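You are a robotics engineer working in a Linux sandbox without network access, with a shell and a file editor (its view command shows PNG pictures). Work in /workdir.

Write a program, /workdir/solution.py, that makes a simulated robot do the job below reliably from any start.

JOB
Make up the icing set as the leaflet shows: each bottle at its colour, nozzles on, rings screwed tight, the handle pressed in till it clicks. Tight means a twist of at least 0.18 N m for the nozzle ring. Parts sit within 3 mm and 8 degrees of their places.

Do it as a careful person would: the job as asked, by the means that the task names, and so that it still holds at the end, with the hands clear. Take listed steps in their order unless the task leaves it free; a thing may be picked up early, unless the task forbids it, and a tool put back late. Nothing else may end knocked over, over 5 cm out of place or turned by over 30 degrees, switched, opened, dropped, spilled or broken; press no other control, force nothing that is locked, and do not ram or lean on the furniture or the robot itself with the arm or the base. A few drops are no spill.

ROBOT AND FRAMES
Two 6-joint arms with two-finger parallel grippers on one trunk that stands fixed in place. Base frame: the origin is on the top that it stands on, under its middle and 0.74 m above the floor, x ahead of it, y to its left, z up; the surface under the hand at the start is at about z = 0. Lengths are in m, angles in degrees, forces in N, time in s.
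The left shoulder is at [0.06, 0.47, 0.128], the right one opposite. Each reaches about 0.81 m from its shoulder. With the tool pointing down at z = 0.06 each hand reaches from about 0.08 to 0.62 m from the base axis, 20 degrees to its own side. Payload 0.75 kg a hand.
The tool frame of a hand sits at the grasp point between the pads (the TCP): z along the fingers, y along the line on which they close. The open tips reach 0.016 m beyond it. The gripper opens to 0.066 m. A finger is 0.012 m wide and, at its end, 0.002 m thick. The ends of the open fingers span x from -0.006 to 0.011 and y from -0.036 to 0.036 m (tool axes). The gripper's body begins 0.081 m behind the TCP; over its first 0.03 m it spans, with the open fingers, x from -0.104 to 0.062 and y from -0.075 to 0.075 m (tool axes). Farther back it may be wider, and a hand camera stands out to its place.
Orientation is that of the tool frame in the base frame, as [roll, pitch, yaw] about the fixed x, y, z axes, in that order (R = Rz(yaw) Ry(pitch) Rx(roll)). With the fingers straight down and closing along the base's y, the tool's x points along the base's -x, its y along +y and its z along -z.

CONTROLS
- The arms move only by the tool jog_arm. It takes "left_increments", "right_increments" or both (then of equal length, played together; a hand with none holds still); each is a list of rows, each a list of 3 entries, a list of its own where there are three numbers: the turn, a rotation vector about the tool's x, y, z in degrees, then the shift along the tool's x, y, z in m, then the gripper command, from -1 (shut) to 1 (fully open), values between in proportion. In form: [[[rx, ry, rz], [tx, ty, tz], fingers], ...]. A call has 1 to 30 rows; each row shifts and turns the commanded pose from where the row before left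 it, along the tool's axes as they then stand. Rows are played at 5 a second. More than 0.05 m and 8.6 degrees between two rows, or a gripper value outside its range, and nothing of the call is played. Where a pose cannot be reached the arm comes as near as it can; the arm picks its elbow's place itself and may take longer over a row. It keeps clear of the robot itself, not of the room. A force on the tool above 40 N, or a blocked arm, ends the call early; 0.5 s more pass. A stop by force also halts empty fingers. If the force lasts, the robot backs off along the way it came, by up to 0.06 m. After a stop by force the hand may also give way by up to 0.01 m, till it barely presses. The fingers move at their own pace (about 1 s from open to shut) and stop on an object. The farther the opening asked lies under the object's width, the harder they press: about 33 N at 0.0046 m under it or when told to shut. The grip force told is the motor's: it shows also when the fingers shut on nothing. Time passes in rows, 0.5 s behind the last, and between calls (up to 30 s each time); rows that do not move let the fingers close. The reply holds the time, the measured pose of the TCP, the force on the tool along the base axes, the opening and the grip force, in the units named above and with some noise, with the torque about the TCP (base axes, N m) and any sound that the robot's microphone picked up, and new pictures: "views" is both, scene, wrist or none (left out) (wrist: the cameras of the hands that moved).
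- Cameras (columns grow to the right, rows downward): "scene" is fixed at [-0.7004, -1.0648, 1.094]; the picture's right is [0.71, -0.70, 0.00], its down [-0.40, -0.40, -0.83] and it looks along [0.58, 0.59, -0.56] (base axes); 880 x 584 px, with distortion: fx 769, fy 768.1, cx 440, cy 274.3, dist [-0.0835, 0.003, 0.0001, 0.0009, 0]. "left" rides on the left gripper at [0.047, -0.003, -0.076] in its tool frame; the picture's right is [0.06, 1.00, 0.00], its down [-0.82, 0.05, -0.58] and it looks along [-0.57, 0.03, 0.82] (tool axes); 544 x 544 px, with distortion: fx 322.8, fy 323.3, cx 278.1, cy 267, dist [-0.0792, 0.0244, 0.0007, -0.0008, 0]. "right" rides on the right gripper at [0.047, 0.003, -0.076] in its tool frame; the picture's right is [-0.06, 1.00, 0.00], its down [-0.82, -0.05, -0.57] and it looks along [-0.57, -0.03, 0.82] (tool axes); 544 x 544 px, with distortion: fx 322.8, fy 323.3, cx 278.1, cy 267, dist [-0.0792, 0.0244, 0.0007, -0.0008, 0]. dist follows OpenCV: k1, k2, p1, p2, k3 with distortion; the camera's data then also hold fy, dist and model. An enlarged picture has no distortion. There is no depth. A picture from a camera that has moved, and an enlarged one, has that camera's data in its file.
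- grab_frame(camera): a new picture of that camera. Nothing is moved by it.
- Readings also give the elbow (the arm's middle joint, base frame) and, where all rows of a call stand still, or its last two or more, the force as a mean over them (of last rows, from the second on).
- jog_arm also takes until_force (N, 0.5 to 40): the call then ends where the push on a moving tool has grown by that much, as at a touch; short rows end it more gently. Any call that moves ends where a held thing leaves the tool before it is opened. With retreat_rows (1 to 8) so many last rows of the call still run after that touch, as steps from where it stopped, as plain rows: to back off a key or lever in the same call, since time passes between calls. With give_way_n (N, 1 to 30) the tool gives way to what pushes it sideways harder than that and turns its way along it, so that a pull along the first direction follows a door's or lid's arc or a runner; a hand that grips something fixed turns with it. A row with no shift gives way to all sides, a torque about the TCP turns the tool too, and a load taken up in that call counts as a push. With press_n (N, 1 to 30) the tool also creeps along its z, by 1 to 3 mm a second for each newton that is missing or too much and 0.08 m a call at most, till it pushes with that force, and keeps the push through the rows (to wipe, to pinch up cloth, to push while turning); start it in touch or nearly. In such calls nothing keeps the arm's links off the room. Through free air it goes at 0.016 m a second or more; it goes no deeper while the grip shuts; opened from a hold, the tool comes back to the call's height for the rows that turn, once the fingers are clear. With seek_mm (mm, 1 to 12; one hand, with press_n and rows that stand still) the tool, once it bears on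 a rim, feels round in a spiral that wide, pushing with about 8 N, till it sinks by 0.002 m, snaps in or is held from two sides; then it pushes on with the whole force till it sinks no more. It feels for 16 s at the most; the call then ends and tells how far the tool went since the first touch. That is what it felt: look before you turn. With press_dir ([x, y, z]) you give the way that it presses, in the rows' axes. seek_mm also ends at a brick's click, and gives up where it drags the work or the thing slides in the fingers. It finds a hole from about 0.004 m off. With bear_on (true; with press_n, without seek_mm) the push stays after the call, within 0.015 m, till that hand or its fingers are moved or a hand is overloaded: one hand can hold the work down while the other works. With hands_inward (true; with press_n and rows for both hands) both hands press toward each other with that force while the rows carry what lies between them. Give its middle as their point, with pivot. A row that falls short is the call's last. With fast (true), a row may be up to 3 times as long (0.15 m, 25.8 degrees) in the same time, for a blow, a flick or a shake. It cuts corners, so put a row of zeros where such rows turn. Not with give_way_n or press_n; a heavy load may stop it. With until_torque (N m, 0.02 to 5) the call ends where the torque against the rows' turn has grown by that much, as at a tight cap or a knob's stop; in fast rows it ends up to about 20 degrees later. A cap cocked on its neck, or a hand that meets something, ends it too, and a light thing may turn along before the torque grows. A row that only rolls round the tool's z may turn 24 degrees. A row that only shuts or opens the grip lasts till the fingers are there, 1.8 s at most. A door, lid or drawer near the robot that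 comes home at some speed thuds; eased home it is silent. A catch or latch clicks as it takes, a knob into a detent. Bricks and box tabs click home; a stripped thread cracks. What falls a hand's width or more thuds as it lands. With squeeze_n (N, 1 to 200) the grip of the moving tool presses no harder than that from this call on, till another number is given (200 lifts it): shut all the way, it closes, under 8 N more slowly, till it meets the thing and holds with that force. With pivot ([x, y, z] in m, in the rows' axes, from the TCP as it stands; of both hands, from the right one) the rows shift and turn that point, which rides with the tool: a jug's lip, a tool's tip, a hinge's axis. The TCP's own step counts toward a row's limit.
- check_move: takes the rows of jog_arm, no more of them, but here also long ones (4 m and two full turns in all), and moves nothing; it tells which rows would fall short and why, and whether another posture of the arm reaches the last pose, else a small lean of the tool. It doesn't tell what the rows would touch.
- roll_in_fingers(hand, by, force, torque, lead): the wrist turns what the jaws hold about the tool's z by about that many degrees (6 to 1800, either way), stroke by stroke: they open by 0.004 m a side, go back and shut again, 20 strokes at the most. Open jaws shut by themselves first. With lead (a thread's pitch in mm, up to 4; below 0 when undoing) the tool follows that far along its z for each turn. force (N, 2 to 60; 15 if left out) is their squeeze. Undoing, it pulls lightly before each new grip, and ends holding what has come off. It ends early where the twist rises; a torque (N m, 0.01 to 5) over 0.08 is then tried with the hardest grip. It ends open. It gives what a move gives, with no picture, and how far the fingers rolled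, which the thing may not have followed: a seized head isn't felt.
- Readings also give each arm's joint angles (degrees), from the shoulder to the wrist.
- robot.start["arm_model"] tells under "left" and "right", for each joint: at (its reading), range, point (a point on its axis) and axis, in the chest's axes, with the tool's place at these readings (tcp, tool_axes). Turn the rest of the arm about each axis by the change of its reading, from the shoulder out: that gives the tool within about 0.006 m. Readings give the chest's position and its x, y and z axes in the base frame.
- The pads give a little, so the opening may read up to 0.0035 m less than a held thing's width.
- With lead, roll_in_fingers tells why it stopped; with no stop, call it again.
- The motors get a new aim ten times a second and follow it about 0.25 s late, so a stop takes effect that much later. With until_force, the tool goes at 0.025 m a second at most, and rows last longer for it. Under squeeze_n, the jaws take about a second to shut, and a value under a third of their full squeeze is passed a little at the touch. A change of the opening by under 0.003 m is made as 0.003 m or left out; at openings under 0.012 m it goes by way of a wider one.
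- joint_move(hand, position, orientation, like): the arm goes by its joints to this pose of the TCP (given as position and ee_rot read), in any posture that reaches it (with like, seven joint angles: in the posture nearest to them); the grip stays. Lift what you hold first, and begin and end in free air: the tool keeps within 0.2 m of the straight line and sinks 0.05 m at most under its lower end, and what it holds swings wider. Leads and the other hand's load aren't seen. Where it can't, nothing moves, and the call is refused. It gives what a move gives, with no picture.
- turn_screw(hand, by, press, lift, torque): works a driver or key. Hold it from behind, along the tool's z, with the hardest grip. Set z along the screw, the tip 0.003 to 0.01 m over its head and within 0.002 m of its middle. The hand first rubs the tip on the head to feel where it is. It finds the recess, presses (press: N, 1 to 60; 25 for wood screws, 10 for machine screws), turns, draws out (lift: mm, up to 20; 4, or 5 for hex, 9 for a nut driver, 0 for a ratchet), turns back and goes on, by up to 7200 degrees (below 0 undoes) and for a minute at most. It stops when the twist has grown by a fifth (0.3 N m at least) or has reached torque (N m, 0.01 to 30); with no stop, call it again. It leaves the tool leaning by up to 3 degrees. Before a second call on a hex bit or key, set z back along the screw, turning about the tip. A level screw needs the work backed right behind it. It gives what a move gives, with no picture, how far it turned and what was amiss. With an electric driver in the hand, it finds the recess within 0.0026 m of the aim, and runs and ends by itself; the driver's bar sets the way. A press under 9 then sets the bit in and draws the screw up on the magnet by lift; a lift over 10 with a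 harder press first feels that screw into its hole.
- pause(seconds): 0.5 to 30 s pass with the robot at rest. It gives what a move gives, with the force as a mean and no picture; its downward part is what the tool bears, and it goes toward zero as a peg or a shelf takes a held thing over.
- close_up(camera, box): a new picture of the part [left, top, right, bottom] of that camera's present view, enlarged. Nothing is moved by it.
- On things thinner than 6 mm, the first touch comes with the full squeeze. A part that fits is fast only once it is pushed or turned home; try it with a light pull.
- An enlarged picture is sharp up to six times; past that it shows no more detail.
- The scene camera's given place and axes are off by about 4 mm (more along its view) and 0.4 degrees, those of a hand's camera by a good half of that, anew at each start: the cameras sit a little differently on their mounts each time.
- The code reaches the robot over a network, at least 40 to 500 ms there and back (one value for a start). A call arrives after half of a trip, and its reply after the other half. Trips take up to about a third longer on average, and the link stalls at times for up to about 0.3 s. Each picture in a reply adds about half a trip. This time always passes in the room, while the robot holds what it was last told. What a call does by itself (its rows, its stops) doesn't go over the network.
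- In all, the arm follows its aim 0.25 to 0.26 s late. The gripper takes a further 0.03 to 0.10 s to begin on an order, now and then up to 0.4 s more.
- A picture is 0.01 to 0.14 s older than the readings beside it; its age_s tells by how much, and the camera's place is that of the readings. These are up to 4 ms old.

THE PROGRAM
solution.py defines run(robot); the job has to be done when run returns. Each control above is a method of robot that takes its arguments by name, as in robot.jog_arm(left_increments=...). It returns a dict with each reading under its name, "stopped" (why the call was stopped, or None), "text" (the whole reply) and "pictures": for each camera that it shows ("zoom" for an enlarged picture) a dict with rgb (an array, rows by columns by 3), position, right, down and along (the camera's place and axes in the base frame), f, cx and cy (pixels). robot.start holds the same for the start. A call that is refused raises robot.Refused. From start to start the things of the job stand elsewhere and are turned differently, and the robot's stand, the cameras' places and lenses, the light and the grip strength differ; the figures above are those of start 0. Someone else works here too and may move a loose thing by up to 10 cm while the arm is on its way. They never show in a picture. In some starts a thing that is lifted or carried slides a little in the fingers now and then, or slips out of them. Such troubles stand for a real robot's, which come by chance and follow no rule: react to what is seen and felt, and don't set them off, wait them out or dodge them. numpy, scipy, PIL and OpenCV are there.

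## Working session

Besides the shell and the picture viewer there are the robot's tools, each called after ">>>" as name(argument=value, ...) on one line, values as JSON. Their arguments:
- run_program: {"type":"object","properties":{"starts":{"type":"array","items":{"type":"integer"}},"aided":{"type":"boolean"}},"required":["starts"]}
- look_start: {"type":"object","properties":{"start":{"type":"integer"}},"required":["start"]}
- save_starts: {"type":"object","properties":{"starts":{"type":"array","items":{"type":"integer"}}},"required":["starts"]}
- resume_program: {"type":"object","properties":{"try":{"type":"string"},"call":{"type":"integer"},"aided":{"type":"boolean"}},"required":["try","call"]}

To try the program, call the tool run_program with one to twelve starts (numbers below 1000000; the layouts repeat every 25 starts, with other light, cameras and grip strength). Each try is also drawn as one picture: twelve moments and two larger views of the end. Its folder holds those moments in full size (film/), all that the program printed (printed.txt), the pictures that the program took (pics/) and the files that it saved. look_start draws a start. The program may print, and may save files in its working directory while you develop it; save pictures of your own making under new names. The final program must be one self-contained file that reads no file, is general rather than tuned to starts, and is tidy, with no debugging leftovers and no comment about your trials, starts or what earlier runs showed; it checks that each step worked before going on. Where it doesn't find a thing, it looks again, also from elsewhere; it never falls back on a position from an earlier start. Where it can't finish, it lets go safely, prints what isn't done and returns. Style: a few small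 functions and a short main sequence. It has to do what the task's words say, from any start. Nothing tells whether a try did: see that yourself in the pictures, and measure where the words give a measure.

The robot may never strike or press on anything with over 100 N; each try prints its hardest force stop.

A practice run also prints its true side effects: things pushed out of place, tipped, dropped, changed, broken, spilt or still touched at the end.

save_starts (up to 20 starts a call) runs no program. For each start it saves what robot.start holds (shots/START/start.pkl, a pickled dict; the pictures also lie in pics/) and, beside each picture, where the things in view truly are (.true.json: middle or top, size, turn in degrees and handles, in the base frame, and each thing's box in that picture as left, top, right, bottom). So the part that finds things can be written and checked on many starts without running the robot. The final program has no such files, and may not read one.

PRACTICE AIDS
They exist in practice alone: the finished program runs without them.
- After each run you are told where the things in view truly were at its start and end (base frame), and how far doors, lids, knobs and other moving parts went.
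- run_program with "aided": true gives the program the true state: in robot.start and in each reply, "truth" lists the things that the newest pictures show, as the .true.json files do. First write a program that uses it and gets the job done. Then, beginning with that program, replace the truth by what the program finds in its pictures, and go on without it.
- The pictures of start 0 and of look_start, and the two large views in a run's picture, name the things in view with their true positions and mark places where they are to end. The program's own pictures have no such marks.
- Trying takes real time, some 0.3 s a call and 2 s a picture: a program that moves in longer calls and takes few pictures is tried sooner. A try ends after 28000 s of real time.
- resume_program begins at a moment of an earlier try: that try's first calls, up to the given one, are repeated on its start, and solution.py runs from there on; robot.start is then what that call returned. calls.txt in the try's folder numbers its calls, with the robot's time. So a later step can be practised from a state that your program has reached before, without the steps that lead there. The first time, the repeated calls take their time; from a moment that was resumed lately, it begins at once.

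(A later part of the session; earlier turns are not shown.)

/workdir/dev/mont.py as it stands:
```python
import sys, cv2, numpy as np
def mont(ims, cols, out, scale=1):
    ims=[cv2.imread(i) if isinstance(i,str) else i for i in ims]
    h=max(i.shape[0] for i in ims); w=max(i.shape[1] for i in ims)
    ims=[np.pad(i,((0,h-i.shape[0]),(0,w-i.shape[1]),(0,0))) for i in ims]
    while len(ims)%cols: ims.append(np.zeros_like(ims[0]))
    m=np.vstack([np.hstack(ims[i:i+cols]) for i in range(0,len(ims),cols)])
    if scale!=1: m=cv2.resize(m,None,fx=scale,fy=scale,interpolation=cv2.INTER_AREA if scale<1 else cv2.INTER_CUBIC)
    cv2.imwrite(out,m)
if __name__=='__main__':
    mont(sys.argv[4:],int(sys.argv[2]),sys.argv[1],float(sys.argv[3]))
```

```bash
cd /workdir && cat src/d_arm.py src/e_finding.py
```

```text
# ---------------------------------------------------------------- arms

OPEN = 0.066
FINGER = np.array([[8, -1.5, 17.5], [-7.5, -1.5, 17.5], [-17, -1.5, -60], [8, 5, 17.5], [20, 45, -40], [20, 45, -60]]) / 1000
STRETCH, MOST_WRIST = 0.596, 121
ERROR_SIZES = np.array([[0.8, 0.5, 0.5, 3, 3, 3],                      # joints
                        [0.005, 0.004, 0.004, 0.15, 0.15, 0.1],        # base
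                        [0.002, 0.002, 0.003, 0.25, 0.25, 0.25]])      # camera


class Arm:
    """One arm. Poses given to it and read from it are true ones: its own errors are allowed for here."""

    def __init__(self, robot, side):
        self.robot, self.side, self.reply = robot, side, robot.start
        model = robot.start["arm_model"][side]
        joints = np.array([model["point"][1], model["point"][3], model["point"][5], model["tcp"]])
        self.shoulder = joints[0] + robot.start["chest position"]
        self.lengths = norm(np.diff(joints, axis=0), axis=1)
        self.sign = np.sign(self.shoulder[1])
        self.mount = inv(self.reading) @ camera_pose(robot.start["pictures"][side])
        self.errors, self.rest = np.zeros((3, 6)), shift(0.28, 0.47 * self.sign, 0.3) @ downward(0)
        self.aim, self.goal, self.trim, self.opening = self.reading, self.reading, np.zeros(6), OPEN
        self.part, self.held, self.heard = None, None, ""
        self.anchor()

    @property
    def reading(self):
        roll, pitch, yaw = self.reply[self.side + "_ee_rot"]
        return shift(*self.reply[self.side + "_position"]) @ turn(z=yaw) @ turn(y=pitch) @ turn(x=roll)

    @property
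    def pose(self):
        return self.corrected(self.reading, self.errors)

    @property
    def width(self):
        return self.reply[self.side + "_width"]

    def links(self, joints):
        """The poses of elbow, wrist and tool."""
        elbow = shift(*self.shoulder) @ turn(z=joints[0]) @ turn(y=joints[1]) @ shift(z=self.lengths[0])
        wrist = elbow @ turn(y=joints[2]) @ shift(z=self.lengths[1]) @ turn(z=joints[3])
        return elbow, wrist, wrist @ turn(y=joints[4]) @ turn(z=joints[5]) @ shift(z=self.lengths[2])

    def to_wrist(self, pose):
        return pose[:3, 3] - self.lengths[2] * pose[:3, 2] - self.shoulder

    def joints(self, pose):
        wrist, (upper, fore, _) = self.to_wrist(pose), self.lengths
        bend = np.arccos(np.clip((wrist @ wrist - upper ** 2 - fore ** 2) / (2 * upper * fore), -1, 1))
        pitch = bearing([wrist[2], norm(wrist[:2])]) - bearing([upper + fore * np.cos(bend), fore * np.sin(bend)])
        hand = inv(turn(z=bearing(wrist)) @ turn(y=pitch + np.degrees(bend))) @ pose
        return np.array([bearing(wrist), pitch, np.degrees(bend), bearing(hand[:2, 2]),
                         bearing([hand[2, 2], norm(hand[:2, 2])]), bearing([-hand[2, 0], hand[2, 1]])])

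    def corrected(self, pose, errors):
        """The pose with these errors added: the offsets of the joints and of the arm's base."""
        joints = self.joints(pose)
        base = nudged(shift(*self.shoulder), errors[1]) @ shift(*-self.shoulder)
        return base @ self.links(joints + errors[0])[2] @ inv(self.links(joints)[2]) @ pose

    def reading_for(self, pose):
        reading = self.corrected(pose, -self.errors)
        return nudged(reading, gap(self.corrected(reading, self.errors), pose))

    def camera(self, reading, errors):
        return self.corrected(reading, errors) @ self.mount @ step(errors[2])

    def reaches(self, pose):
        reading = self.reading_for(pose)
        _, pitch, bend, roll, wrist, spin = self.joints(reading)
        return (norm(self.to_wrist(reading)) < STRETCH and pitch < 78 and bend < 158 and abs(roll) < 110
                and 15 < wrist < MOST_WRIST and abs(spin) < 168)

    def within_reach(self, pose, pivot=None):
        """The pose, tipped about the pivot toward the shoulder as far as is needed to reach it."""
        pivot = pose[:3, 3] if pivot is None else pivot
        tip = shift(*pivot) @ turn(*unit(np.cross(pivot - self.shoulder, [0, 0, 1]))) @ shift(*-pivot)
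        for _ in range(80):
            reading = self.reading_for(pose)
            if norm(self.to_wrist(reading)) < STRETCH and self.joints(reading)[4] < MOST_WRIST:
                break
            pose = tip @ pose
        return pose

    def line(self, start, end, pace):
        """Poses along a straight line, turning the way that the joints allow."""
        first, last = self.joints(start), self.joints(end)
        count = int(max(norm(end[:3, 3] - start[:3, 3]) / pace, abs(last - first).max() / 7)) + 1
        poses = []
        for share in np.arange(1, count) / count:
            pose = self.links(first + (last - first) * share)[2]
            pose[:3, 3] = start[:3, 3] + (end[:3, 3] - start[:3, 3]) * share
            poses.append(self.within_reach(pose))
        return poses + [end]

    def lead(self, last, joints):
        """How far the command has to run ahead of the soft joints, against weight and friction, to take them on from last."""
        elbow, wrist, tool = (norm(link[:2, 3] - self.shoulder[:2]) for link in self.links(joints))
        hand = 0.8 * wrist + 0.2 * tool
        sag = np.array([0, 2.2 * hand, 1.5 * (hand - np.sign(joints[1]) * elbow), 0, 0, 0])
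        return (0.65 * sag + [0.06, 0, 0.1, 0.12, 0.18, 0.12]) * np.clip((joints - last) / 0.05, -1, 1) - sag

    def row(self, start, end):
        return [turn_of(inv(start) @ end).tolist(), (inv(start) @ end)[:3, 3].tolist(), 2 * self.opening / OPEN - 1]

    def allows(self, poses):
        """Whether the robot would take the tool through these poses without meeting itself."""
        aims = [self.aim] + [self.reading_for(pose) for pose in poses[::-(len(poses) // 30 + 1)][::-1]]
        return "short" not in self.robot.check_move(**{self.side + "_increments": list(map(self.row, aims, aims[1:]))})["text"]

    def play(self, poses, **options):
        """Take the tool through these poses."""
        aims, path = [self.aim], [self.joints(self.reading)] * 4 + [self.joints(self.reading_for(pose)) for pose in poses]
        for last, joints in zip(path, path[4:]):
            whole = gap(aims[-1], nudged(self.links(joints + self.lead(last, joints))[2], self.trim))
            count = int(max(norm(whole[:3]) / 0.045, norm(whole[3:]) / 8.4)) + 1
            aims += [nudged(aims[-1], whole * (i + 1) / count) for i in range(count)]
        rows = list(map(self.row, aims, aims[1:] + aims[-1:]))
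        self.aim, self.goal = aims[-1], poses[-1]
        for first in range(0, len(rows), 30):
            self.reply = self.robot.jog_arm(**{self.side + "_increments": rows[first:first + 30]}, **options)
            self.heard += str(self.reply.get("heard", ""))
            if said(self.reply).count('|'): note("SAID", said(self.reply))
            if self.reply["stopped"] or "out of reach" in self.reply["text"]:
                self.aim, self.goal, self.trim = self.reading, self.pose, np.zeros(6)
                raise Stopped(self.reply["stopped"] or f"the {self.side} arm fell short")

    def anchor(self):
        """Give the command as an absolute pose, since rows only add to it and a stop changes it."""
        angles = Rotation.from_matrix(self.aim[:3, :3]).as_euler("xyz", degrees=True)
        with suppress(self.robot.Refused):
            self.reply = self.robot.joint_move(hand=self.side, position=self.aim[:3, 3].tolist(), orientation=angles.tolist(),
                                               like=self.reply[self.side + "_joint angles"])

    def move(self, target, pace=0.035):
        self.play(self.line(self.goal, target, pace))

    def rise(self, height):
        self.goal = shift(z=max(self.pose[2, 3] - self.goal[2, 3], 0)) @ self.goal
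        self.move(self.within_reach(shift(z=height) @ self.goal), 0.015)

    def settle(self, target, point=(0, 0, 0), by_way_of=0.008):
        """Come down to the target, trimming away what the soft joints leave short at that point of the tool."""
        for height in (by_way_of, 0, 0, 0, 0):
            self.trim += gap(self.pose, self.goal) * [0.8, 0.8, 0.6, 0.6, 0.6, 0.6]
            self.move(self.within_reach(shift(z=height) @ target, apply(shift(z=height) @ target, point)), 0.01)
            miss = norm((apply(self.goal, point) - apply(self.pose, point)) * [1, 1, 0.45])
            note("   settle", height, (apply(self.goal, point) - apply(self.pose, point)) * 1000, gap(self.pose, self.goal)[3:])
            if miss < 0.001 and not height:
                break
            if miss > 0.006:
                raise Trouble(f"something is in the {self.side} hand's way")

    def grip(self, opening, **options):
        self.opening = min(opening, OPEN)
        self.play([self.goal], **options)

    def twist(self):
        """The torque with which the wrist turns the tool clockwise."""
        replies = [self.reply, self.robot.pause(seconds=0.5)]
        return -np.mean([reply[self.side + "_torque"] for reply in replies], 0) @ self.reading[:3, 2]

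    def look(self):
        picture = self.robot.grab_frame(camera=self.side)["pictures"][self.side]
        view = View(picture, np.eye(4))
        view.arm, view.reading = self, camera_pose(picture) @ inv(self.mount)
        view.pose = self.camera(view.reading, self.errors)
        for sign in (1, -1):
            finger = (FINGER + [0, self.width / 2, 0]) * [1, sign, 1]
            view.blot(view.free, apply(self.corrected(view.reading, self.errors), finger))
        return view

    def vantage(self, point, heading, lean, distance):
        """A pose from which the hand's camera sees the point clear of the fingers."""
        pose = shift(*point) @ downward(heading, lean) @ shift(*np.array([0.26, 0, -0.97]) * distance - self.mount[:3, 3])
        return self.within_reach(pose, np.array(point))


# ---------------------------------------------------------------- finding things

TABLE = np.mgrid[-0.05:0.7:0.0025, -0.65:0.65:0.0025]
ANYHOW = np.array([0.02, 0.02, 0.02, 4, 4, 4])
RESTING = np.array([0.01, 0.01, 0.0007, 0.3, 0.3, 5])


def tag_guesses(view):
    """Poses of the caddy that would explain two small patches of colour in the picture."""
    patches = []
    for colour in COLOURS:
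        _, _, sizes, middles = cv2.connectedComponentsWithStats((view.cues[colour] > 0.5) * view.free)
        for area, ray in zip(sizes[1:, 4], view.rays(middles)[1:]):
            distance = (TAGS[0, 2] - view.pose[2, 3]) / ray[2]
            size = area * distance ** 2 * (ray @ view.pose[:3, 2]) ** 3 / -ray[2] / view.focal.prod()
            if 0 < distance < 0.6 and 3e-4 < size < 7e-4:
                patches.append(view.pose[:3, 3] + distance * ray)
    return [shift(*one) @ turn(z=bearing(other - one) - bearing(tag - TAGS[0])) @ shift(*-TAGS[0])
            for one in patches for other in patches for tag in TAGS[1:]
            if abs(norm(other - one) / norm(tag - TAGS[0]) - 1) < 0.12]


def find_caddy(views, seated):
    """The caddy's pose in the latest picture that shows it well."""
    for view in reversed(views):
        for guess in tag_guesses(view):
            others = [Thing(part.shape, guess @ seat) for part, seat in seated.items()]
            pose, quality = fit([view], CADDY, guess, ANYHOW, others)
            if quality > 0.85 and len(view.outline(CADDY, pose, others)[0]) > 150:
                return shift(*pose[:2, 3]) @ turn(z=bearing(pose[:, 0]))
    raise Trouble("the caddy is not to be seen")


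def calibrate(arms, views, guess):
    """Work out the arms' errors, and the caddy's pose, from how the caddy shows in the pictures."""
    sightings = []
    for view in views:
        pose = view.search(CADDY, [guess @ turn(z=by) for by in range(-9, 10, 3)], 56)
        pose, quality = fit([view], CADDY, pose, ANYHOW)
        points, pixels, _ = view.outline(CADDY, pose)
        if quality > 0.8 and len(points) > 150:
            sightings.append((view, points[::len(points) // 12], pixels[::len(points) // 12]))

    def unpack(values):
        return (nudged(guess, [values[0] / 10, values[1] / 10, 0, 0, 0, 30 * values[2]]),
                dict(zip(arms, values[3:].reshape(2, 3, 6) * ERROR_SIZES)))

    def misses(values):
        caddy, errors = unpack(values)
        return np.concatenate([3 * (view.project(apply(caddy, points), view.arm.camera(view.reading, errors[view.arm]))
                                    - pixels).ravel() for view, points, pixels in sightings] + [values])

    answer = least_squares(misses, np.zeros(39), xtol=1e-4, ftol=1e-4)
    note("calibration", len(sightings), answer.fun.std())
    if answer.fun.std() > 1.5 or any(sum(view.arm is arm for view, _, _ in sightings) < 5 for arm in arms):
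        raise Trouble("the pictures of the caddy do not agree")
    caddy, errors = unpack(answer.x)
    for arm in arms:
        arm.errors = errors[arm]
    return caddy


def evidence(views, cue, level, known):
    """A map of the table: how well the pictures agree that the cue shows at that level."""
    points, votes, weights = np.dstack([*TABLE, np.full(TABLE.shape[1:], level)]), 0, 0.05
    for view in views:
        pixels = view.project(points)
        weight = sample(view.without(known), pixels) * unit(view.pose[:3, 3] - points)[..., 2] ** 6
        votes, weights = votes + weight * sample(view.cues[cue], pixels), weights + weight
    return np.float32(votes / weights)


def clearest(views, shape, pose, known):
    """The views that show most of the shape, and from above."""
    return sorted(views, key=lambda view: len(view.outline(shape, pose, known)[0])
                  * unit(apply(pose, shape.middle) - view.pose[:3, 3])[2] ** 3)[:3]


def find_leaflet(views, known):
    """The leaflet's foot is a pale edge with bare table before it and at both its ends."""
    pale = evidence(views, "plain", 0.003, known) - evidence(views, "wood", 0.003, known)
    foot = np.zeros((185, 185), np.float32)
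    foot[85:100] = -1
    foot[92:100, 8:-8] = 1
    turns = range(-40, 41, 2)
    scores = np.array([cv2.filter2D(pale, -1, cv2.warpAffine(foot, cv2.getRotationMatrix2D((92, 92), by, 1), foot.shape))
                       for by in turns])
    index, row, column = np.unravel_index(scores.argmax(), scores.shape)
    guess = shift(*TABLE[:, row, column]) @ turn(z=turns[index]) @ shift(LEAFLET.corners[:, 0].max())
    return fit(views, LEAFLET, guess, RESTING, known)


def spots(votes, radius):
    """The places on the map where a circle of that radius stands out from all round it, and by how much."""
    inner, outer = (np.uint8(abs(norm(np.mgrid[-24:25, -24:25], axis=0) - r) < 0.5) for r in (radius, 2.5 * radius))
    votes = cv2.filter2D(votes, -1, inner / inner.sum()) - cv2.dilate(blur(votes, radius / 2), outer)
    peaks = (votes == cv2.dilate(votes, np.ones((13, 13)))) & (votes > 0.15)
    return sorted(zip(votes[peaks], *TABLE[:, peaks]), reverse=True)[:10]


def match(views, shape, poses, known):
    best = clearest(views, shape, poses[0], known)
    return fit(best, shape, best[0].search(shape, poses, 2 * round(400 * shape.size), known), RESTING, known, reach=4)


def find(views, shape, colour, count, known):
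    """Up to so many things of this shape on the table, other than the known ones."""
    candidates, found = [], []
    for tilt, level, turns in shape.rests:
        for votes, x, y in spots(evidence(views, colour or shape.cue, level, known), shape.size / 0.0025):
            poses = [shift(x, y, level) @ turn(z=by) @ turn(y=tilt) @ shift(z=-shape.spot) for by in turns]
            pose, quality = match(views, shape, poses, known)
            candidates.append((quality + min(votes, 0.45), Thing(shape, pose, colour)))
    for score, thing in sorted(candidates, key=lambda candidate: -candidate[0]):
        if score > 0.7 and all(other.distance(thing.middle[None]) > 0.002 for other in known + found):
            found.append(thing)
            thing.score = round(score, 2)
    note("find", shape.name, [t.score for t in found])
    return found[:count]
```

```bash
cd /workdir && cat src/f_planning.py src/g_bench.py
```

```text
# ---------------------------------------------------------------- choosing grasps and paths

def loft(front, back, spacing):
    """Points on a body that runs between two rectangles (z, x from, x to, y from, y to), in millimetres."""
    points = []
    for z, x0, x1, y0, y1 in np.linspace(front, back, (front[0] - back[0]) // spacing + 2):
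        xs, ys = (np.linspace(a, b, int((b - a) / spacing) + 2) for a, b in ((x0, x1), (y0, y1)))
        points += [(x, y, z) for x in xs for y in ys if z == front[0] or x in (x0, x1) or y in (y0, y1)]
    return np.array(points) / 1000


FINGER_BODY = np.r_[loft((16, -6, 7, 0, 2), (-48, -27, 27, 0, 26), 8), loft((-48, -27, 27, 0, 26), (-73, -22, 22, 0, 26), 14)]
HAND_BODY = np.r_[loft((-70, -25, 25, -80, 80), (-106, -33, 33, -80, 80), 15),
                  loft((-68, 38, 66, -14, 14), (-98, 38, 66, -14, 14), 11),
                  loft((-92, -112, -60, -30, 30), (-145, -112, -30, -30, 30), 18),
                  loft((-106, -40, 35, -35, 35), (-235, -50, 50, -50, 50), 25)]
LEANS = (0, 10, -10, 20, -20, 30, -30, 40, -40, 50, -50, 60, 70)
AMPLE, STROKE_STEP = 0.01, 4


def room(pose, opening, things, load=np.zeros((0, 3))):
    """How much room a hand and its load have in that pose."""
    finger = FINGER_BODY + [0, opening / 2, 0]
    points = apply(pose, np.r_[finger, finger * [1, -1, 1], HAND_BODY, load])
    return min([points[:, 2].min() + 0.006] + [thing.distance(points) for thing in things])


def hold_for(shape, lean):
    """The tool's pose in the frame of a part that it holds."""
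    return shift(z=shape.grip.height) @ downward(0, lean) @ shift(z=-shape.grip.depth)


def best_spin(arm, shape, pose, hold, things):
    """Of the turns about its axis that leave a part alike, the one that gives the hand most room: (room, turn)."""
    best, opening = (-1, np.eye(4)), min(shape.grip.width + 0.02, OPEN)
    for by in range(0, 360, shape.grip.every):
        tool = pose @ turn(z=by) @ hold
        merit = AMPLE if abs(tool[2, 1]) < 0.14 and tool[2, 2] < -0.25 else -1
        strain = 1e-5 * abs(arm.joints(tool)[5]) + 0.02 * max(norm(arm.to_wrist(tool)) - 0.56, 0)
        for rise in (0, 0.05, 0.025, 0.09):
            if merit - strain > best[0]:
                above = shift(z=rise) @ tool
                above = arm.within_reach(above) if rise > 0.05 else above
                merit = min(merit, room(above, opening, things) if arm.reaches(above) else -1)
        if merit - strain > best[0]:
            best = merit - strain, turn(z=by)
    return best


Plan = namedtuple("Plan", "merit part arm hold")


def plan_move(arms, part, goal, things):
    """The arm and the hold with which the part can best be taken to the goal."""
    best = Plan(0, part, None, None)
    for lean, arm in product(LEANS, arms):
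        hold, cost = hold_for(part.shape, lean), 5e-5 * abs(lean) + 0.002 * norm(goal[:3, 3] - arm.shoulder)
        if AMPLE - cost > best.merit:
            merit, spin = best_spin(arm, part.shape, part.pose, hold, things)
            if merit - cost > best.merit:
                merit = min(merit, best_spin(arm, part.shape, goal, hold, things)[0])
            if merit - cost > best.merit and arm.allows(route(arm, part.pose @ spin @ hold, 0.2, 0.1)):
                best = Plan(merit - cost, part, arm, spin @ hold)
    return best


def plan_stroke(arms, ring, things):
    """The arm that can turn the ring farthest in one stroke, and the tool's poses on it in the ring's frame."""
    strokes = []
    for lean, arm in product((0, 4, 10, 20, 30), sorted(arms, key=lambda arm: norm(arm.shoulder - ring.middle))):
        holds = [shift(z=0.003) @ turn(z=-by) @ hold_for(RING, lean) for by in range(0, 720, STROKE_STEP)]
        for free, run in groupby(holds, lambda hold: arm.reaches(ring.pose @ hold) and room(ring.pose @ hold, OPEN, things) > 0.006):
            strokes.append((arm, list(run) * int(free)))
        if max(len(holds) for _, holds in strokes) * STROKE_STEP > 140:
            break
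    return max(strokes, key=lambda stroke: len(stroke[1]))


def route(arm, target, height, inward):
    """Poses up to the height, across (bent toward the middle of the table) and down to the target."""
    up, over = (arm.within_reach(shift(z=max(height - pose[2, 3], 0)) @ pose) for pose in (arm.goal, target))
    line = arm.line(up, over, 0.03)
    via = line[len(line) // 2]
    via = arm.within_reach(shift(np.clip(0.28 - via[0, 3], -inward, inward)) @ via)
    corners = [arm.goal, up, via, over, target]
    return [pose for start, end in zip(corners, corners[1:]) for pose in arm.line(start, end, 0.03)]


def travel(arm, target, things):
    """Go to the target, as low as will keep the hand and what it holds clear of the things."""
    load = apply(arm.held, arm.part.shape.corners[::4]) if arm.part else np.zeros((0, 3))
    enough = min(0.025, *(room(pose, max(arm.opening, arm.width), things, load) - 0.002 for pose in (arm.goal, target)))
    best = -1, None
    arm.anchor()
    for height, inward in product((0, 0.1, 0.13, 0.16, 0.19, 0.22, 0.26, 0.3, 0.34), (0, 0.1)):
        poses = route(arm, target, height, inward)
        least = min(room(pose, max(arm.opening, arm.width), things, load) for pose in poses)
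        if least > best[0] and arm.allows(poses):
            best = least, poses
        if best[0] >= enough:
            break
    note("  travel", best[0], enough, height, inward)
    if best[1] is None:
        raise Trouble(f"the {arm.side} arm finds no way")
    arm.trim = np.zeros(6)
    arm.play(best[1])


# ---------------------------------------------------------------- what is on the table

TABLE_VIEWS = ((0.47, 0.16, 0, 0), (0.27, 0.12, -20, -12), (0.1, 0.14, -90, -5), (0.14, 0.3, -130, -12),
               (0.27, 0.42, 0, -12), (0.45, 0.44, 0, -5))
CADDY_VIEWS = ((0, 20, 0.33), (70, 5, 0.3), (130, -20, 0.28), (0, -10, 0.28), (-60, 10, 0.3), (-120, -25, 0.29))
STOCK = [(BOTTLE, colour, 1) for colour in COLOURS] + [(RING, None, 4), (HANDLE, None, 1), (BLOCK, None, 1), (NOZZLE, None, 4)]
IN_SEAT = np.array([0.001, 0.001, 0.002, 2, 2, 2])


class Bench:
    """The arms and what is known of the things: the loose ones, and the seated ones with their poses on the caddy."""

    def __init__(self, robot):
        self.robot, self.arms = robot, [Arm(robot, side) for side in ("left", "right")]
        self.body = [Thing(TRUNK, np.eye(4))] + [Thing(FOOT, shift(*arm.shoulder[:2])) for arm in self.arms]
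        self.caddy, self.loose, self.seated = Thing(CADDY), [], {}
        self.pockets = dict(zip(COLOURS, POCKETS))

    def things(self, *but):
        return [thing for thing in [self.caddy, *self.body, *self.loose, *self.seated] if thing not in but and thing.pose is not None]

    def nearer_arm(self, point):
        return min(self.arms, key=lambda arm: norm(arm.shoulder - point))

    def clicked(self):
        return any(sound in arm.heard for arm in self.arms for sound in ("snap", "click"))

    def place_caddy(self, pose):
        self.caddy.pose = pose
        for part, seat in self.seated.items():
            part.pose = pose @ seat

    def check_caddy(self, view):
        """Bring the caddy's pose up to date, if enough of it shows in the picture."""
        others = self.things(self.caddy, view.arm.part) + [Thing(view.arm.part.shape, view.arm.pose @ view.arm.held)]
        pose, quality = fit([view], CADDY, self.caddy.pose, RESTING / 5, others)
        shows = len(view.outline(CADDY, pose, others)[0]) > 30
        note(" caddy", quality, len(view.outline(CADDY, pose, others)[0]), gap(self.caddy.pose, pose) * MM)
        if shows and quality < 0.5:
            raise Trouble("the caddy has been moved")
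        self.place_caddy(pose if shows else self.caddy.pose)

    def make_way(self, worker=None):
        """Send all arms but the worker to rest."""
        for arm in self.arms:
            if arm is not worker and not np.allclose(arm.goal, arm.rest):
                travel(arm, arm.rest, self.things())

    def tour(self, stops):
        """Each arm in turn takes pictures from its stops and goes back to rest."""
        views = []
        for arm in self.arms:
            for stop in stops(arm):
                with suppress(Stopped):
                    arm.move(arm.vantage(*stop))
                views.append(arm.look())
            arm.anchor()
            arm.move(arm.rest)
        return views

    def table_tour(self, attempt):
        aside = 0.03 * np.sin(2.4 * attempt)
        return self.tour(lambda arm: [([x, (y + aside) * arm.sign, 0], (heading + 600 * aside) * arm.sign, lean, 0.38)
                                      for x, y, heading, lean in TABLE_VIEWS])

    def caddy_tour(self, pose, stops):
        middle = apply(pose, CADDY.middle)
        return self.tour(lambda arm: [(middle, bearing(middle - arm.shoulder) + heading * arm.sign, lean, distance)
                                      for heading, lean, distance in stops])

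    def survey(self, attempt):
        """Look over the whole table, at each attempt from other places."""
        self.arms[1].move(self.arms[1].rest)
        views = self.table_tour(attempt)
        views += self.get_bearings(views) if self.caddy.pose is None else self.review_caddy(views)
        self.take_stock(views)

    def get_bearings(self, views):
        """Find the caddy, calibrate the arms on it and read its colour tags. Gives the further pictures taken."""
        guess = find_caddy(views, {})
        more = self.caddy_tour(guess, CADDY_VIEWS)
        self.place_caddy(calibrate(self.arms, views + more, guess))
        for view in views + more:
            view.pose = view.arm.camera(view.reading, view.arm.errors)
        tags = apply(self.caddy.pose, TAGS)
        votes = [sum(sample(view.cues[colour] * view.free, view.project(tags)) for view in more) for colour in COLOURS]
        self.pockets = {colour: POCKETS[tag] for colour, tag in zip(COLOURS, linear_sum_assignment(votes, maximize=True)[1])}
        return more

    def review_caddy(self, views):
        """See where the caddy stands now and which parts are still in their seats. Gives the further pictures taken."""
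        more = self.caddy_tour(self.caddy.pose, CADDY_VIEWS[::3])
        views = views + more
        pose, quality = fit(clearest(views, CADDY, self.caddy.pose, self.seated), CADDY, self.caddy.pose, RESTING, self.seated)
        note("SURVEY caddy", quality, gap(self.caddy.pose, pose) * MM)
        if quality < 0.5:
            pose = find_caddy(views, self.seated)
            pose = pose @ turn(z=180 * (pose[:, 0] @ self.caddy.pose[:, 0] < 0))
        self.place_caddy(pose)
        for part in reversed(list(self.seated)):
            others = [self.caddy] + [other for other in self.seated if other is not part]
            pose, quality = fit(clearest(views, part.shape, part.pose, others), part.shape, part.pose, IN_SEAT, others, reach=4)
            note("  seat", part, quality, gap(part.pose, pose) * MM)
            if quality < 0.45 or not in_place(pose, part.pose):
                del self.seated[part]
        return more

    def take_stock(self, views):
        self.loose = []
        self.loose.append(Thing(LEAFLET, find_leaflet(views, self.things())[0]))
        for shape, colour, count in STOCK:
            count -= sum((part.shape, part.colour) == (shape, colour) for part in self.seated)
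            self.loose += find(views, shape, colour, count, self.things()) if count else []
        for handle in self.parts(HANDLE):
            if handle.pose[2, 2] > 0.9:
                self.loose = [thing for thing in self.loose if thing.shape is not BLOCK]
                poses = [shift(*handle.pose[:2, 3]) @ turn(z=by) for by in SQUARELY]
                self.loose.append(Thing(BLOCK, match(views, BLOCK, poses, self.things())[0]))
        note("STOCK", [(str(t), (t.middle * 1000).round().tolist(), round(angle(t.pose[:3, 2], np.array([0, 0, 1])))) for t in self.loose])

    def parts(self, shape):
        return [thing for thing in self.loose if thing.shape is shape]

    def open_seats(self, shape):
        """The seats for parts of this shape that are still empty, each with the colour that belongs there."""
        seats = [(None, np.eye(4))] if shape is HANDLE else self.pockets.items()
        return [(colour if shape is BOTTLE else None, seat @ shift(z=shape.seat)) for colour, seat in seats
                if not any(part.shape is shape and norm((taken - seat)[:2, 3]) < 0.02 for part, taken in self.seated.items())]


def in_place(pose, place):
    return norm(gap(pose, place)[:3] * [1, 1, 0.6]) < 0.003 and angle(pose[:3, 2], place[:3, 2]) < 6
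```

```bash
cd /workdir && cat src/h_handling.py; cat dev/rec.py dev/build.sh dev/n.sh
```

```text
# ---------------------------------------------------------------- taking and placing

IN_FINGERS = np.array([0.002, 0.0005, 0.002, 0.5, 3, 0.5])


def measure(bench, arm, part, slack):
    """Look at a part that is under the hand and give its pose."""
    view, others = arm.look(), bench.things(part)
    pose, quality = max((fit([view], part.shape, guess, slack, others)
                         for guess in (part.pose, view.search(part.shape, [part.pose], 16, others))), key=lambda found: found[1])
    note(" measure", part, quality, gap(part.pose, pose) * MM, truth_near(Thing(part.shape, pose)))
    if quality < 0.5:
        raise Trouble(f"the {part} is not where it should be")
    return pose


def look_in_hand(arm):
    """Measure how the part sits in the fingers, where it may have slid or swung. Gives the picture."""
    if arm.width < 0.008:
        raise Trouble(f"the {arm.part} has slipped out of the fingers")
    view, shape, pads = arm.look(), arm.part.shape, arm.pose @ shift(z=arm.part.shape.grip.depth)
    was = arm.pose @ arm.held
    pose, quality = fit([view], shape, was, IN_FINGERS, frame=pads)
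    for swings, enough in ((range(-8, 9, 4), 0.95), (range(-48, 49, 4), 0.6)):
        if quality < enough:
            guesses = [shift(z=-slide) @ pads @ turn(y=swing) @ inv(pads) @ was
                       for slide, swing in product(np.arange(-0.006, shape.radius, 0.002), swings)]
            pose, quality = max((pose, quality), fit([view], shape, view.search(shape, guesses, 4), IN_FINGERS, frame=pads),
                                key=lambda found: found[1])
    note(" in hand", quality, gap(arm.held, inv(arm.pose) @ pose) * MM, arm.width * 1000, truth_near(Thing(shape, pose)))
    if quality < 0.4:
        raise Trouble(f"the {arm.part} sits askew in the fingers")
    arm.held = inv(arm.pose) @ pose
    return view


def hover(bench, arm, part, hold):
    """Bring the open hand over the part."""
    tool, top = part.pose @ hold, apply(part.pose, part.shape.corners)[:, 2].max()
    bench.make_way(arm)
    arm.opening = min(part.shape.grip.width + 0.03, OPEN)
    travel(arm, arm.within_reach(shift(z=top + 0.035 - tool[2, 3]) @ tool), bench.things())


def close_on(arm, part, force):
    arm.grip(0, squeeze_n=force)
    note(" width", arm.width * 1000, arm.reply[arm.side + "_gripper_force"])
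    if not -0.005 < arm.width - part.shape.grip.width < 0.002:
        raise Trouble(f"the fingers missed the {part}")


def take(bench, plan):
    _, part, arm, hold = plan
    note("TAKE", part, arm.side, round(angle(hold[:3, 2], np.array([0, 0, -1]))), plan.merit)
    hover(bench, arm, part, hold)
    part.pose = measure(bench, arm, part, RESTING)
    arm.opening = min(part.shape.grip.width + 0.02, OPEN)
    arm.settle(part.pose @ hold, by_way_of=0.02)
    close_on(arm, part, part.shape.grip.force)
    bench.loose.remove(part)
    arm.part, arm.held = part, inv(arm.pose) @ part.pose
    arm.held[1, 3] -= apply(arm.held, [0, 0, part.shape.grip.height])[1]
    arm.rise(0.05)
    look_in_hand(arm)


def carry(bench, arm, goal, height):
    """Bring the held part over the goal. Gives the turn about its axis with which it best goes there."""
    others = bench.things(arm.part)
    merit, spin = best_spin(arm, arm.part.shape, goal, inv(arm.held), others)
    note(" carry", merit)
    if merit < -0.003:
        raise Trouble(f"the {arm.part} cannot be put there as it is held")
    travel(arm, arm.within_reach(shift(z=height) @ goal @ spin @ inv(arm.held)), others)
    return spin


def lower(arm, goal):
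    """Lower the held part step by step till it bears on something. Gives how far above the goal it then is."""
    tool = goal @ inv(arm.held)
    start = arm.goal[2, 3] - tool[2, 3]
    for height in (*np.linspace(start, -0.002, int(start / 0.011) + 2)[1:], -0.005):
        arm.move(shift(z=height) @ tool, 0.004)
        note(" lower", height * 1000, gap(arm.pose, arm.goal) * MM, arm.reply[arm.side + "_wrist_force"])
        if arm.pose[2, 3] < tool[2, 3] + 0.0005 or arm.pose[2, 3] > arm.goal[2, 3] + 0.006:
            break
    look_in_hand(arm)
    return (arm.pose @ arm.held)[2, 3] - goal[2, 3]


def insert(bench, arm, seat):
    """Put the held part into its seat on the caddy."""
    part, entry = arm.part, arm.part.shape.entry
    bench.seated[part] = seat
    bench.seated[part] = seat @ carry(bench, arm, bench.caddy.pose @ seat, entry + 0.03)
    for _ in range(3):
        bench.check_caddy(look_in_hand(arm))
        for by_way_of in (0.008, 0):
            arm.settle(shift(z=entry + 0.005) @ part.pose @ inv(arm.held), arm.held[:3, 3], by_way_of)
            look_in_hand(arm)
            if norm(gap(arm.pose @ arm.held, part.pose)[:2]) < 0.0015:
                break
        if lower(arm, part.pose) < 0.6 * entry:
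            return
        arm.rise(0.025)
    raise Trouble(f"the {part} does not go into its seat")


def let_go(arm):
    arm.part, arm.goal = None, arm.pose
    arm.grip(arm.width + 0.018)
    arm.rise(0.075)


def spare_places(bench, part):
    """Poses in which the part could rest on free spots of the table, the upright ones and the middle ones first."""
    spots = sorted(product((0.28, 0.36, 0.2, 0.44), np.arange(-0.5, 0.51, 0.05)), key=lambda spot: abs(spot[1] - part.middle[1] / 2))
    around = circle(1000 * part.shape.radius + 25, 10)[:, :3]
    around = np.r_[around, around * [0.5, 0.5, 1]]
    spots = [spot for spot in spots if all(thing.distance(around + [*spot, 0]) > 0.015 for thing in bench.things(part))]
    return [shift(*spot, level) @ turn(z=by) @ turn(y=tilt) @ shift(z=-part.shape.spot)
            for tilt, level, _ in part.shape.rests[part.shape is HANDLE:2] for spot in spots[:16:2]
            for by in range(0, 360 if tilt else 90, 45)]


def set_down(bench, arm, goal):
    """Put the held part on the table."""
    note("SET DOWN", goal[:3, 3] * 1000, goal[2, 2])
    goal = goal @ carry(bench, arm, goal, 0.05)
    with suppress(Trouble):
        look_in_hand(arm)
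    arm.settle(shift(z=0.006) @ goal @ inv(arm.held))
    lower(arm, goal)


def rearrange(bench, parts):
    """Stand one of the parts on a free spot, from where it can be taken in a better way."""
    for part in parts:
        for goal in spare_places(bench, part):
            plan = plan_move(bench.arms, part, goal, bench.things(part))
            if plan.arm:
                take(bench, plan)
                set_down(bench, plan.arm, goal)
                let_go(plan.arm)
                part.pose = goal
                bench.loose.append(part)
                return
    raise Trouble(f"there is no way to take the {parts[0]}")


def seat_next(bench, shape):
    """Fill the empty seat that is hardest to get at, and check that the part sits in it."""
    options = []
    for colour, seat in bench.open_seats(shape):
        parts = [part for part in bench.parts(shape) if part.colour == colour]
        if not parts:
            raise Trouble(f"a {Thing(shape, colour=colour)} is not to be seen")
        side = bench.nearer_arm(np.mean([part.middle for part in parts], 0))
        options.append((norm((bench.caddy.pose @ seat)[:3, 3] - side.shoulder), seat, parts))
    _, seat, parts = max(options, key=lambda option: option[0])
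    for _ in range(3):
        plan = max((plan_move(bench.arms, part, bench.caddy.pose @ seat, bench.things(part)) for part in parts), key=lambda plan: plan.merit)
        if plan.arm:
            take(bench, plan)
            insert(bench, plan.arm, seat)
            let_go(plan.arm)
            return check_seat(bench, plan.arm, plan.part)
        rearrange(bench, parts)
    raise Trouble(f"there is no way to bring the {parts[0]} to its seat")


def check_seat(bench, arm, part):
    """See that the part sits in its seat, and note how far off the middle."""
    pose = measure(bench, arm, part, IN_SEAT)
    if not in_place(pose, part.pose):
        raise Trouble(f"the {part} does not sit right")
    part.pose = shift(*gap(part.pose, pose)[:2]) @ part.pose
    bench.seated[part] = inv(bench.caddy.pose) @ part.pose


# ---------------------------------------------------------------- making fast

TWIST, PITCH, THREAD = 0.29, 0.0025, 0.0075


def nip_up(arm, ring):
    """Turn the ring on in small steps. Tells whether it takes the full twist, which allows for the wrist's own friction."""
    for _ in range(8):
        twist = arm.twist()
        note(" twist", twist, gap(arm.pose, arm.goal) * MM, arm.width * 1000)
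        if twist > TWIST:
            return True
        arm.move(ring.pose @ turn(z=-2) @ inv(ring.pose) @ arm.goal)
    return False


def wind(arm, ring, stroke):
    """Turn the ring through the stroke, or till it resists. Tells whether it has come tight."""
    with suppress(Stopped):
        arm.play(stroke[:-4], until_torque=0.1)
        note(" free", arm.twist(), gap(arm.pose, arm.goal) * MM, arm.width * 1000)
        return False
    return nip_up(arm, ring)


def screw_tight(bench, ring):
    """Turn the ring down stroke by stroke till it has taken the full twist in two grips running."""
    arm, holds = plan_stroke(bench.arms, ring, [thing for thing in bench.things() if norm((thing.middle - ring.middle)[:2]) > 0.02])
    if len(holds) < 10:
        raise Trouble("there is no room to turn a ring")
    note("SCREW", arm.side, len(holds) * STROKE_STEP, angle(holds[0][:3, 2], np.array([0, 0, -1])))
    hover(bench, arm, ring, holds[0])
    tight = False
    for _ in range(500 // len(holds) + 3):
        ring.pose = shift(*gap(ring.pose, measure(bench, arm, ring, IN_SEAT))[:3]) @ ring.pose
        bench.seated[ring] = inv(bench.caddy.pose) @ ring.pose
        stroke = [shift(z=-PITCH * STROKE_STEP * i / 360) @ ring.pose @ hold for i, hold in enumerate(holds)]
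        arm.settle(stroke[0], by_way_of=0.004)
        close_on(arm, ring, 200)
        was_tight, tight = tight, nip_up(arm, ring) if tight else wind(arm, ring, stroke)
        arm.goal = arm.pose
        arm.grip(0.052)
        if was_tight and tight:
            break
        done = np.argmin([norm(gap(arm.goal, pose)[3:]) for pose in stroke])
        note(" turned", done * STROKE_STEP)
        arm.play([shift(z=arm.goal[2, 3] - pose[2, 3]) @ pose for pose in stroke[done::-2] + stroke[:1]])
    else:
        raise Trouble("a ring does not come tight")
    arm.rise(0.05)
    height = measure(bench, arm, ring, IN_SEAT)[2, 3] - bench.caddy.pose[2, 3]
    note("ring at", height * 1000)
    if height > POCKETS[0][2, 3] + RING.seat - THREAD / 2:
        raise Trouble("a ring has jammed on its thread")
    ring.fast = True


def press_home(bench, handle):
    """Push on the handle's knob with shut fingers till it clicks."""
    arm, top = bench.nearer_arm(handle.middle), shift(*2 * HANDLE.middle)
    hold = top @ turn(*-turn_of(handle.pose)) @ downward(bearing(handle.middle - arm.shoulder)) @ shift(z=-0.021)
    hover(bench, arm, handle, hold)
    check_seat(bench, arm, handle)
    arm.grip(0, squeeze_n=200)
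    arm.settle(arm.within_reach(handle.pose @ hold, (handle.pose @ top)[:3, 3]), (0, 0, 0.016))
    above = arm.goal
    with suppress(Stopped):
        for depth in np.arange(0.008, 0.09, 0.004):
            if bench.clicked():
                break
            arm.trim += gap(arm.pose, arm.goal) * [0.8, 0.8, 0, 0.6, 0.6, 0.6]
            arm.move(shift(z=-depth) @ above)
            note(" press", gap(arm.pose, arm.goal) * MM, arm.trim * MM, arm.reply[arm.side + "_wrist_force"])
    arm.trim = np.zeros(6)
    arm.move(arm.within_reach(shift(z=0.04) @ above), 0.015)
    arm.grip(OPEN)
    check_seat(bench, arm, handle)
    if not bench.clicked():
        raise Trouble("the handle does not click")
    handle.fast = True


# ---------------------------------------------------------------- the job

def steps_left(bench):
    """What is still to do, in the leaflet's order: (words, function, what it works on)."""
    steps = []
    for shape, words, fasten in ((BOTTLE, "", None), (NOZZLE, "", None), (RING, "screw a ring tight", screw_tight),
                                 (HANDLE, "press the handle home", press_home)):
        steps += [(f"put the {Thing(shape, colour=colour)} in its place", seat_next, shape) for colour, _ in bench.open_seats(shape)]
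        steps += [(words, fasten, part) for part in bench.seated if fasten and part.shape is shape and not part.fast]
    return steps


def get_clear(bench):
    """Put down whatever is still held, and take the hands away."""
    for arm in bench.arms:
        with suppress(Trouble, bench.robot.Refused):
            for goal in spare_places(bench, arm.part) if arm.part and arm.width > 0.008 else []:
                merit, spin = best_spin(arm, arm.part.shape, goal, inv(arm.held), bench.things(arm.part))
                if merit > 0.002 and arm.allows(route(arm, goal @ spin @ inv(arm.held), 0.2, 0.1)):
                    arm.rise(0.04)
                    set_down(bench, arm, goal)
                    break
        with suppress(Trouble, bench.robot.Refused):
            if not np.allclose(arm.goal, arm.rest):
                let_go(arm)
        arm.opening = OPEN
    with suppress(Trouble, bench.robot.Refused):
        bench.make_way()


def run(robot):
    bench = start_bench(robot)
    for attempt in range(8):
        try:
            if attempt or not OFFSET: bench.survey(attempt)
            while steps_left(bench):
                _, action, subject = steps_left(bench)[0]
                save_state(bench, "")
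                action(bench, subject)
        except (Trouble, robot.Refused) as trouble:
            note("TROUBLE", trouble); print(len(_R.log) - 1, trouble)
        get_clear(bench)
        if not steps_left(bench):
            return bench.survey(0)
    print("Not done:", "; ".join(words for words, _, _ in steps_left(bench)))




# ======== dev recorder
import pickle, time as _time, traceback
class _Rec:
    def __init__(s, robot):
        s._r = robot; s.start = robot.start; s.Refused = robot.Refused; s.log = [('start', {}, s._strip(robot.start))]
    def _strip(s, r):
        return {k: ({c: {a: b for a, b in p.items() if a != 'rgb'} for c, p in v.items()} if k == 'pictures' else v) for k, v in r.items()}
    def __getattr__(s, name):
        def call(**kw):
            try: r = getattr(s._r, name)(**kw)
            except s.Refused as e:
                s.log.append((name, kw, str(e))); raise
            s.log.append((name, kw, s._strip(r))); return r
        return call
_run = run
_NOTES = []
def note(*a):
    np.set_printoptions(precision=1, suppress=True, linewidth=200)
    _NOTES.append(f"[{len(_R.log)-1+OFFSET}] " + " ".join(f"{x:.3g}" if isinstance(x, float) else str(x) for x in a))
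def run(robot):
    global _R
    _R = _Rec(robot); t = _time.time()
    try: _run(_R)
    finally:
        pickle.dump(_R.log, open('log.pkl', 'wb')); open('notes.txt', 'w').write("\n".join(_NOTES) + "\n")
        print('real', round(_time.time() - t), 'cpu', round(_time.process_time()))
MM = np.array([1000, 1000, 1000, 1, 1, 1]); SQUEEZE = 20
class _P(pickle.Pickler):
    def persistent_id(s, o):
        if isinstance(o, Shape): return [k for k, v in globals().items() if v is o][0]
        if o is _R: return '_R'
        if isinstance(o, type) and o.__name__ in ('Bench', 'Arm', 'Thing', 'Plan'): return o.__name__
class _U(pickle.Unpickler):
    def persistent_load(s, k): return globals()[k]
def save_state(b, name):
    _R.pause(seconds=.5); _P(open(f'state{len(_R.log)-1+OFFSET}.pkl', 'wb')).dump(b); note('STATE', name, 'cpu', round(_time.process_time()), 'sim', _R.log[-1][2]['time_s'] // 1)
def start_bench(robot):
    if OFFSET: return _U(open(f'/workdir/runs/{RESUME}/state{OFFSET}.pkl', 'rb')).load()
    return Bench(robot)
def true_of(word):
    for _, _, r in reversed(_R.log):
        if isinstance(r, dict) and r.get('truth'): return [(t['centre'], t['yaw'], t['tilt'], t['foot_top_z']) for t in r['truth'] if word in t['name'] and t['centre'][2] > .03]
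def said(r):
    return ' | '.join(l for l in r['text'].split('\n') if not l.startswith(('left', 'right', 'chest')))[:700]
def replay(b, run, n):
    for name, kw, r in pickle.load(open(f'/workdir/runs/{run}/log.pkl', 'rb'))[1:n + 1]:
        for a in b.arms:
            for t, d, g in kw.get(a.side + '_increments', []): a.aim = a.aim @ shift(*d) @ turn(*t); a.opening = (g + 1) / 2 * OPEN
    for a in b.arms: a.goal = a.pose; a.trim = gap(a.reading_for(a.goal), a.aim)
def truth_near(part):
    r = _R.log[-1][2]; word = {'bottle': 'bottle', 'nozzle': 'star', 'ring': 'ring', 'handle': 'caddy handle'}[part.shape.name]
    T = [t for t in r.get('truth', []) if word in t['name']]
    if not T: return ''
    t = min(T, key=lambda t: norm(t['centre'] - part.middle))
    return 'true-est %s tilt %s/%.0f yaw %s z %s' % ((t['centre'] - part.middle) * 1000, t['tilt'], angle(part.pose[:3, 2], np.array([0, 0, 1])), t['yaw'], t['centre'][2])
#!/bin/bash
# build.sh [try call]: src parts + recorder -> solution.py  (try, call: resume from that saved state)
cd /workdir; cat src/*.py $X dev/rec.py > solution.py; echo "RESUME, OFFSET = '$1', ${2:-0}" >> solution.py; python3 -m py_compile solution.py
#!/bin/bash
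# n.sh run from to [grep -v pattern]
awk -v a=$2 -v b=$3 '{n=substr($1,2)+0} n>=a && n<=b' /workdir/runs/$1/notes.txt | grep -v "${4:-zzzz}" | cut -c1-${W:-170}
```

View /workdir/start0/pics/000_scene.png

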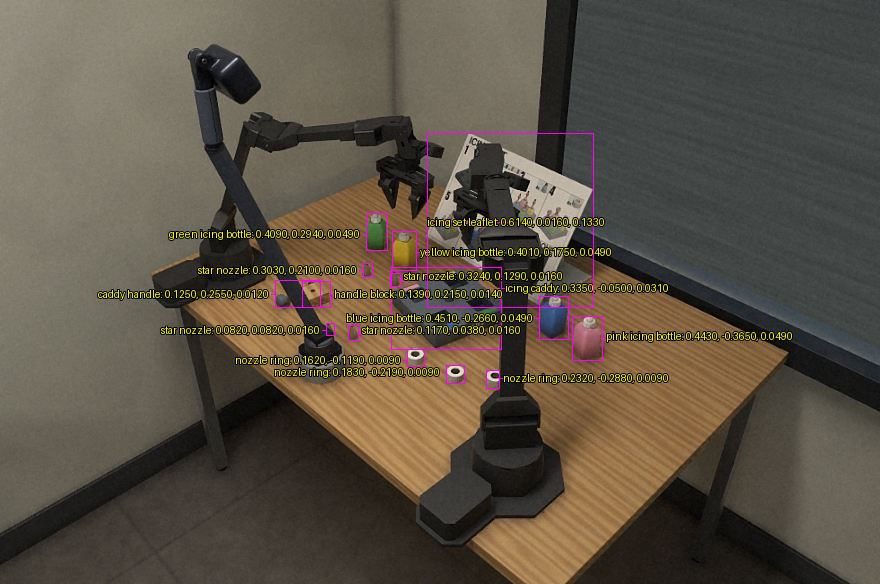

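```bash
cd /workdir && cat dev/off.py dev/st.py dev/lay.py dev/dry.py dev/show.py; ls dev; ls runs/024_start3 | head -40; df -h /workdir | tail -1; free -m
```

```text
"""offline helpers: exec src, replay runs"""
import glob, pickle, json, sys, os, time
sys.path.insert(0,'/workdir/dev')
for f in sorted(glob.glob('/workdir/src/*.py')): exec(compile(open(f).read(), f, 'exec'))
from mont import mont
np.set_printoptions(precision=1, suppress=True, linewidth=200)
def note(*a): print(*[f"{x:.3g}" if isinstance(x,float) else x for x in a])
def loadpic(path):
    p=json.load(open(path[:-4]+'.json')); p['rgb']=cv2.imread(path)[:,:,::-1].copy(); return p
def loadlog(run):
    log=pickle.load(open(f'/workdir/runs/{run}/log.pkl','rb'))
    files={}
    for f in sorted(glob.glob(f'/workdir/runs/{run}/pics/*.png'), key=lambda f:int(os.path.basename(f).split('_')[0])):
        files.setdefault(os.path.basename(f)[:-4].split('_')[1],[]).append(f)
    for name,kw,r in log:
        if isinstance(r,dict):
            for c,p in r.get('pictures',{}).items():
                p['file']=files[c].pop(0) if files.get(c) else None
    return log
def withrgb(r):
    r=dict(r); r['pictures']={c:dict(p,rgb=cv2.imread(p['file'])[:,:,::-1].copy()) for c,p in r.get('pictures',{}).items()}; return r
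class Fake:
    class Refused(Exception): pass
    def __init__(s,run): s.log=loadlog(run); s.start=withrgb(s.log[0][2]); s.next=None
    def grab_frame(s,camera): return withrgb(s.next)
def allviews(run, only=None):
    R=Fake(run); arms={k:Arm(R,k) for k in ('left','right')}; out=[]
    for i,(name,kw,r) in enumerate(R.log[1:],1):
        if not isinstance(r,dict): continue
        if name=='grab_frame' and kw['camera'] in arms:
            if only is not None and i not in only: continue
            R.next=r; v=arms[kw['camera']].look(); v.file=r['pictures'][kw['camera']]['file']; v.call=i; out.append(v)
        else:
            for a in arms.values():
                if a.side+'_position' in r: a.reply=r
    return R,arms,out
def truth(s):
    return json.load(open('/workdir/dev/truth.json'))[str(s%25)]
def draw(v,items,img=None,z=1,others=()):
    img=cv2.imread(v.file) if img is None else img
    if z!=1: img=cv2.resize(img,None,fx=z,fy=z,interpolation=cv2.INTER_CUBIC)
    for sh,pose,col in items:
        for p in v.outline(sh,pose,others)[1]:
            q=np.int32(((p+.5)*z-.5).round()); cv2.circle(img,(int(q[0]),int(q[1])),0 if z<3 else 1,col,-1)
    return img
def calibrated(s):
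    R,arms,V=allviews(f'010_start{s}'); P,E=pickle.load(open('/workdir/dev/cal2.pkl','rb'))[s]
    for k in arms: arms[k].errors=E[k]
    for v in V: v.pose=v.arm.camera(v.reading,v.arm.errors)
    c=[t for t in truth(s) if t['name']=='icing caddy'][0]; P0=shift(*c['centre'][:2])@turn(z=c['yaw'])
    return R,arms,V,P,P@inv(P0)
MM = np.array([1000, 1000, 1000, 1, 1, 1])
exec(open('/workdir/dev/off.py').read())
class _U(pickle.Unpickler):
    def persistent_load(s,k): return globals().get(k)
def state(run,n=None):
    fs=sorted(glob.glob(f'/workdir/runs/{run}/state*.pkl'),key=lambda f:int(f.split('state')[-1][:-4]))
    return _U(open(fs[-1] if n is None else f'/workdir/runs/{run}/state{n}.pkl','rb')).load()
exec(open('/workdir/dev/off.py').read())
_R=Fake('010_start0'); ARMS=[Arm(_R,'left'),Arm(_R,'right')]
def layout(s):
    out=[Thing(TRUNK,np.eye(4))]+[Thing(FOOT,shift(*a.shoulder[:2])) for a in ARMS]
    for t in truth(s):
        P=shift(*t['centre'][:2])@turn(z=t['yaw']); n=t['name']
        if n=='icing caddy': out.insert(0,Thing(CADDY,P))
        elif 'bottle' in n: out.append(Thing(BOTTLE,P,n.split()[0]))
        elif 'star' in n: out.append(Thing(NOZZLE,P))
        elif 'ring' in n: out.append(Thing(RING,P))
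        elif 'block' in n: out.append(Thing(BLOCK,P))
        elif 'leaflet' in n: out.append(Thing(LEAFLET,P@turn(z=90)@shift(.0445)))
        elif t['tilt']<20: out.append(Thing(HANDLE,P@shift(z=.008)))
    return out
POCK=dict(zip(('yellow','pink','blue','green'),POCKETS))
exec(open('/workdir/dev/off.py').read())
Arm.anchor=lambda s:None; Arm.allows=lambda s,p:True
exec(open('/workdir/dev/lay.py').read().split('\n',1)[1])
def tours(s):
    T=layout(s); cad=T[0]; out=[]
    b=Bench(_R); low=[1]; bad=[0]
    def mv(a,t,pace=.035):
        for p in a.line(a.goal,t,pace): low[0]=min(low[0],room(p,OPEN,T))
        bad[0]+=not a.reaches(t); a.goal=t
    Arm.move=mv; Arm.look=lambda s:None
    for a in b.arms: a.goal=a.rest
    for att in range(8 if s%6==0 else 3):
        low[0]=1; bad[0]=0; b.table_tour(att); out.append((round(low[0]*1000),bad[0]))
    low[0]=1; bad[0]=0; b.caddy_tour(cad.pose,CADDY_VIEWS)
    bottles=[Thing(BOTTLE,cad.pose@p) for p in POCKETS]; st=[]
    for p in POCKETS:
        ring=Thing(RING,cad.pose@p@shift(z=RING.seat))
        a,h=plan_stroke(b.arms,ring,[t for t in T+bottles if norm((t.middle-ring.middle)[:2])>.02 and (t.shape is not BOTTLE or t in bottles)])
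        st.append((a.side[0],len(h)*4,round(angle(h[0][:3,2],np.array([0,0,-1])))))
    print(s,out,'caddy',round(low[0]*1000),bad[0],st)
for s in map(int,sys.argv[1:]): tours(s)
# show.py run cols scale call...
exec(open('/workdir/dev/off.py').read())
log=loadlog(sys.argv[1]); ims=[]
for c in sys.argv[4:]:
    for p in log[int(c)][2]['pictures'].values():
        im=cv2.imread(p['file']); cv2.putText(im,c,(5,535),0,.7,(255,255,255),2); ims.append(im)
mont(ims,int(sys.argv[2]),'/tmp/m.png',float(sys.argv[3]))
a1.py
a10.py
a2.py
a3.py
a4.py
a5.py
a6.py
a7.py
a8.py
a9.py
b1.py
b2.py
b3.py
base0.py
build.sh
cal.pkl
cal2.pkl
cam.py
dry.py
ff.py
kin.py
lag.py
lag2.py
lay.py
layouts.png
layouts.py
m.png
mont.py
moved.py
n.sh
off.py
rec.py
refine.py
scr.py
sett.py
shape0.py
show.py
st.py
truth.json
truth.py
vis0.py
x_1.py
x_2.py
x_3.py
x_4.py
x_5.py
x_6.py
x_7.py
x_grip.py
x_survey.py
calls.txt
film
film.png
log.pkl
notes.txt
pics
printed.txt
solution.py
state122.pkl
state159.pkl
state195.pkl
state234.pkl
state265.pkl
state349.pkl
state401.pkl
state431.pkl
state478.pkl
state520.pkl
state562.pkl
state604.pkl
state62.pkl
state646.pkl
state90.pkl
/dev/vda        252G  3.0G   79G   4% /
               total        used        free      shared  buff/cache   available
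Mem:            3984         358        3426          13         429        3626
Swap:              0           0           0
```

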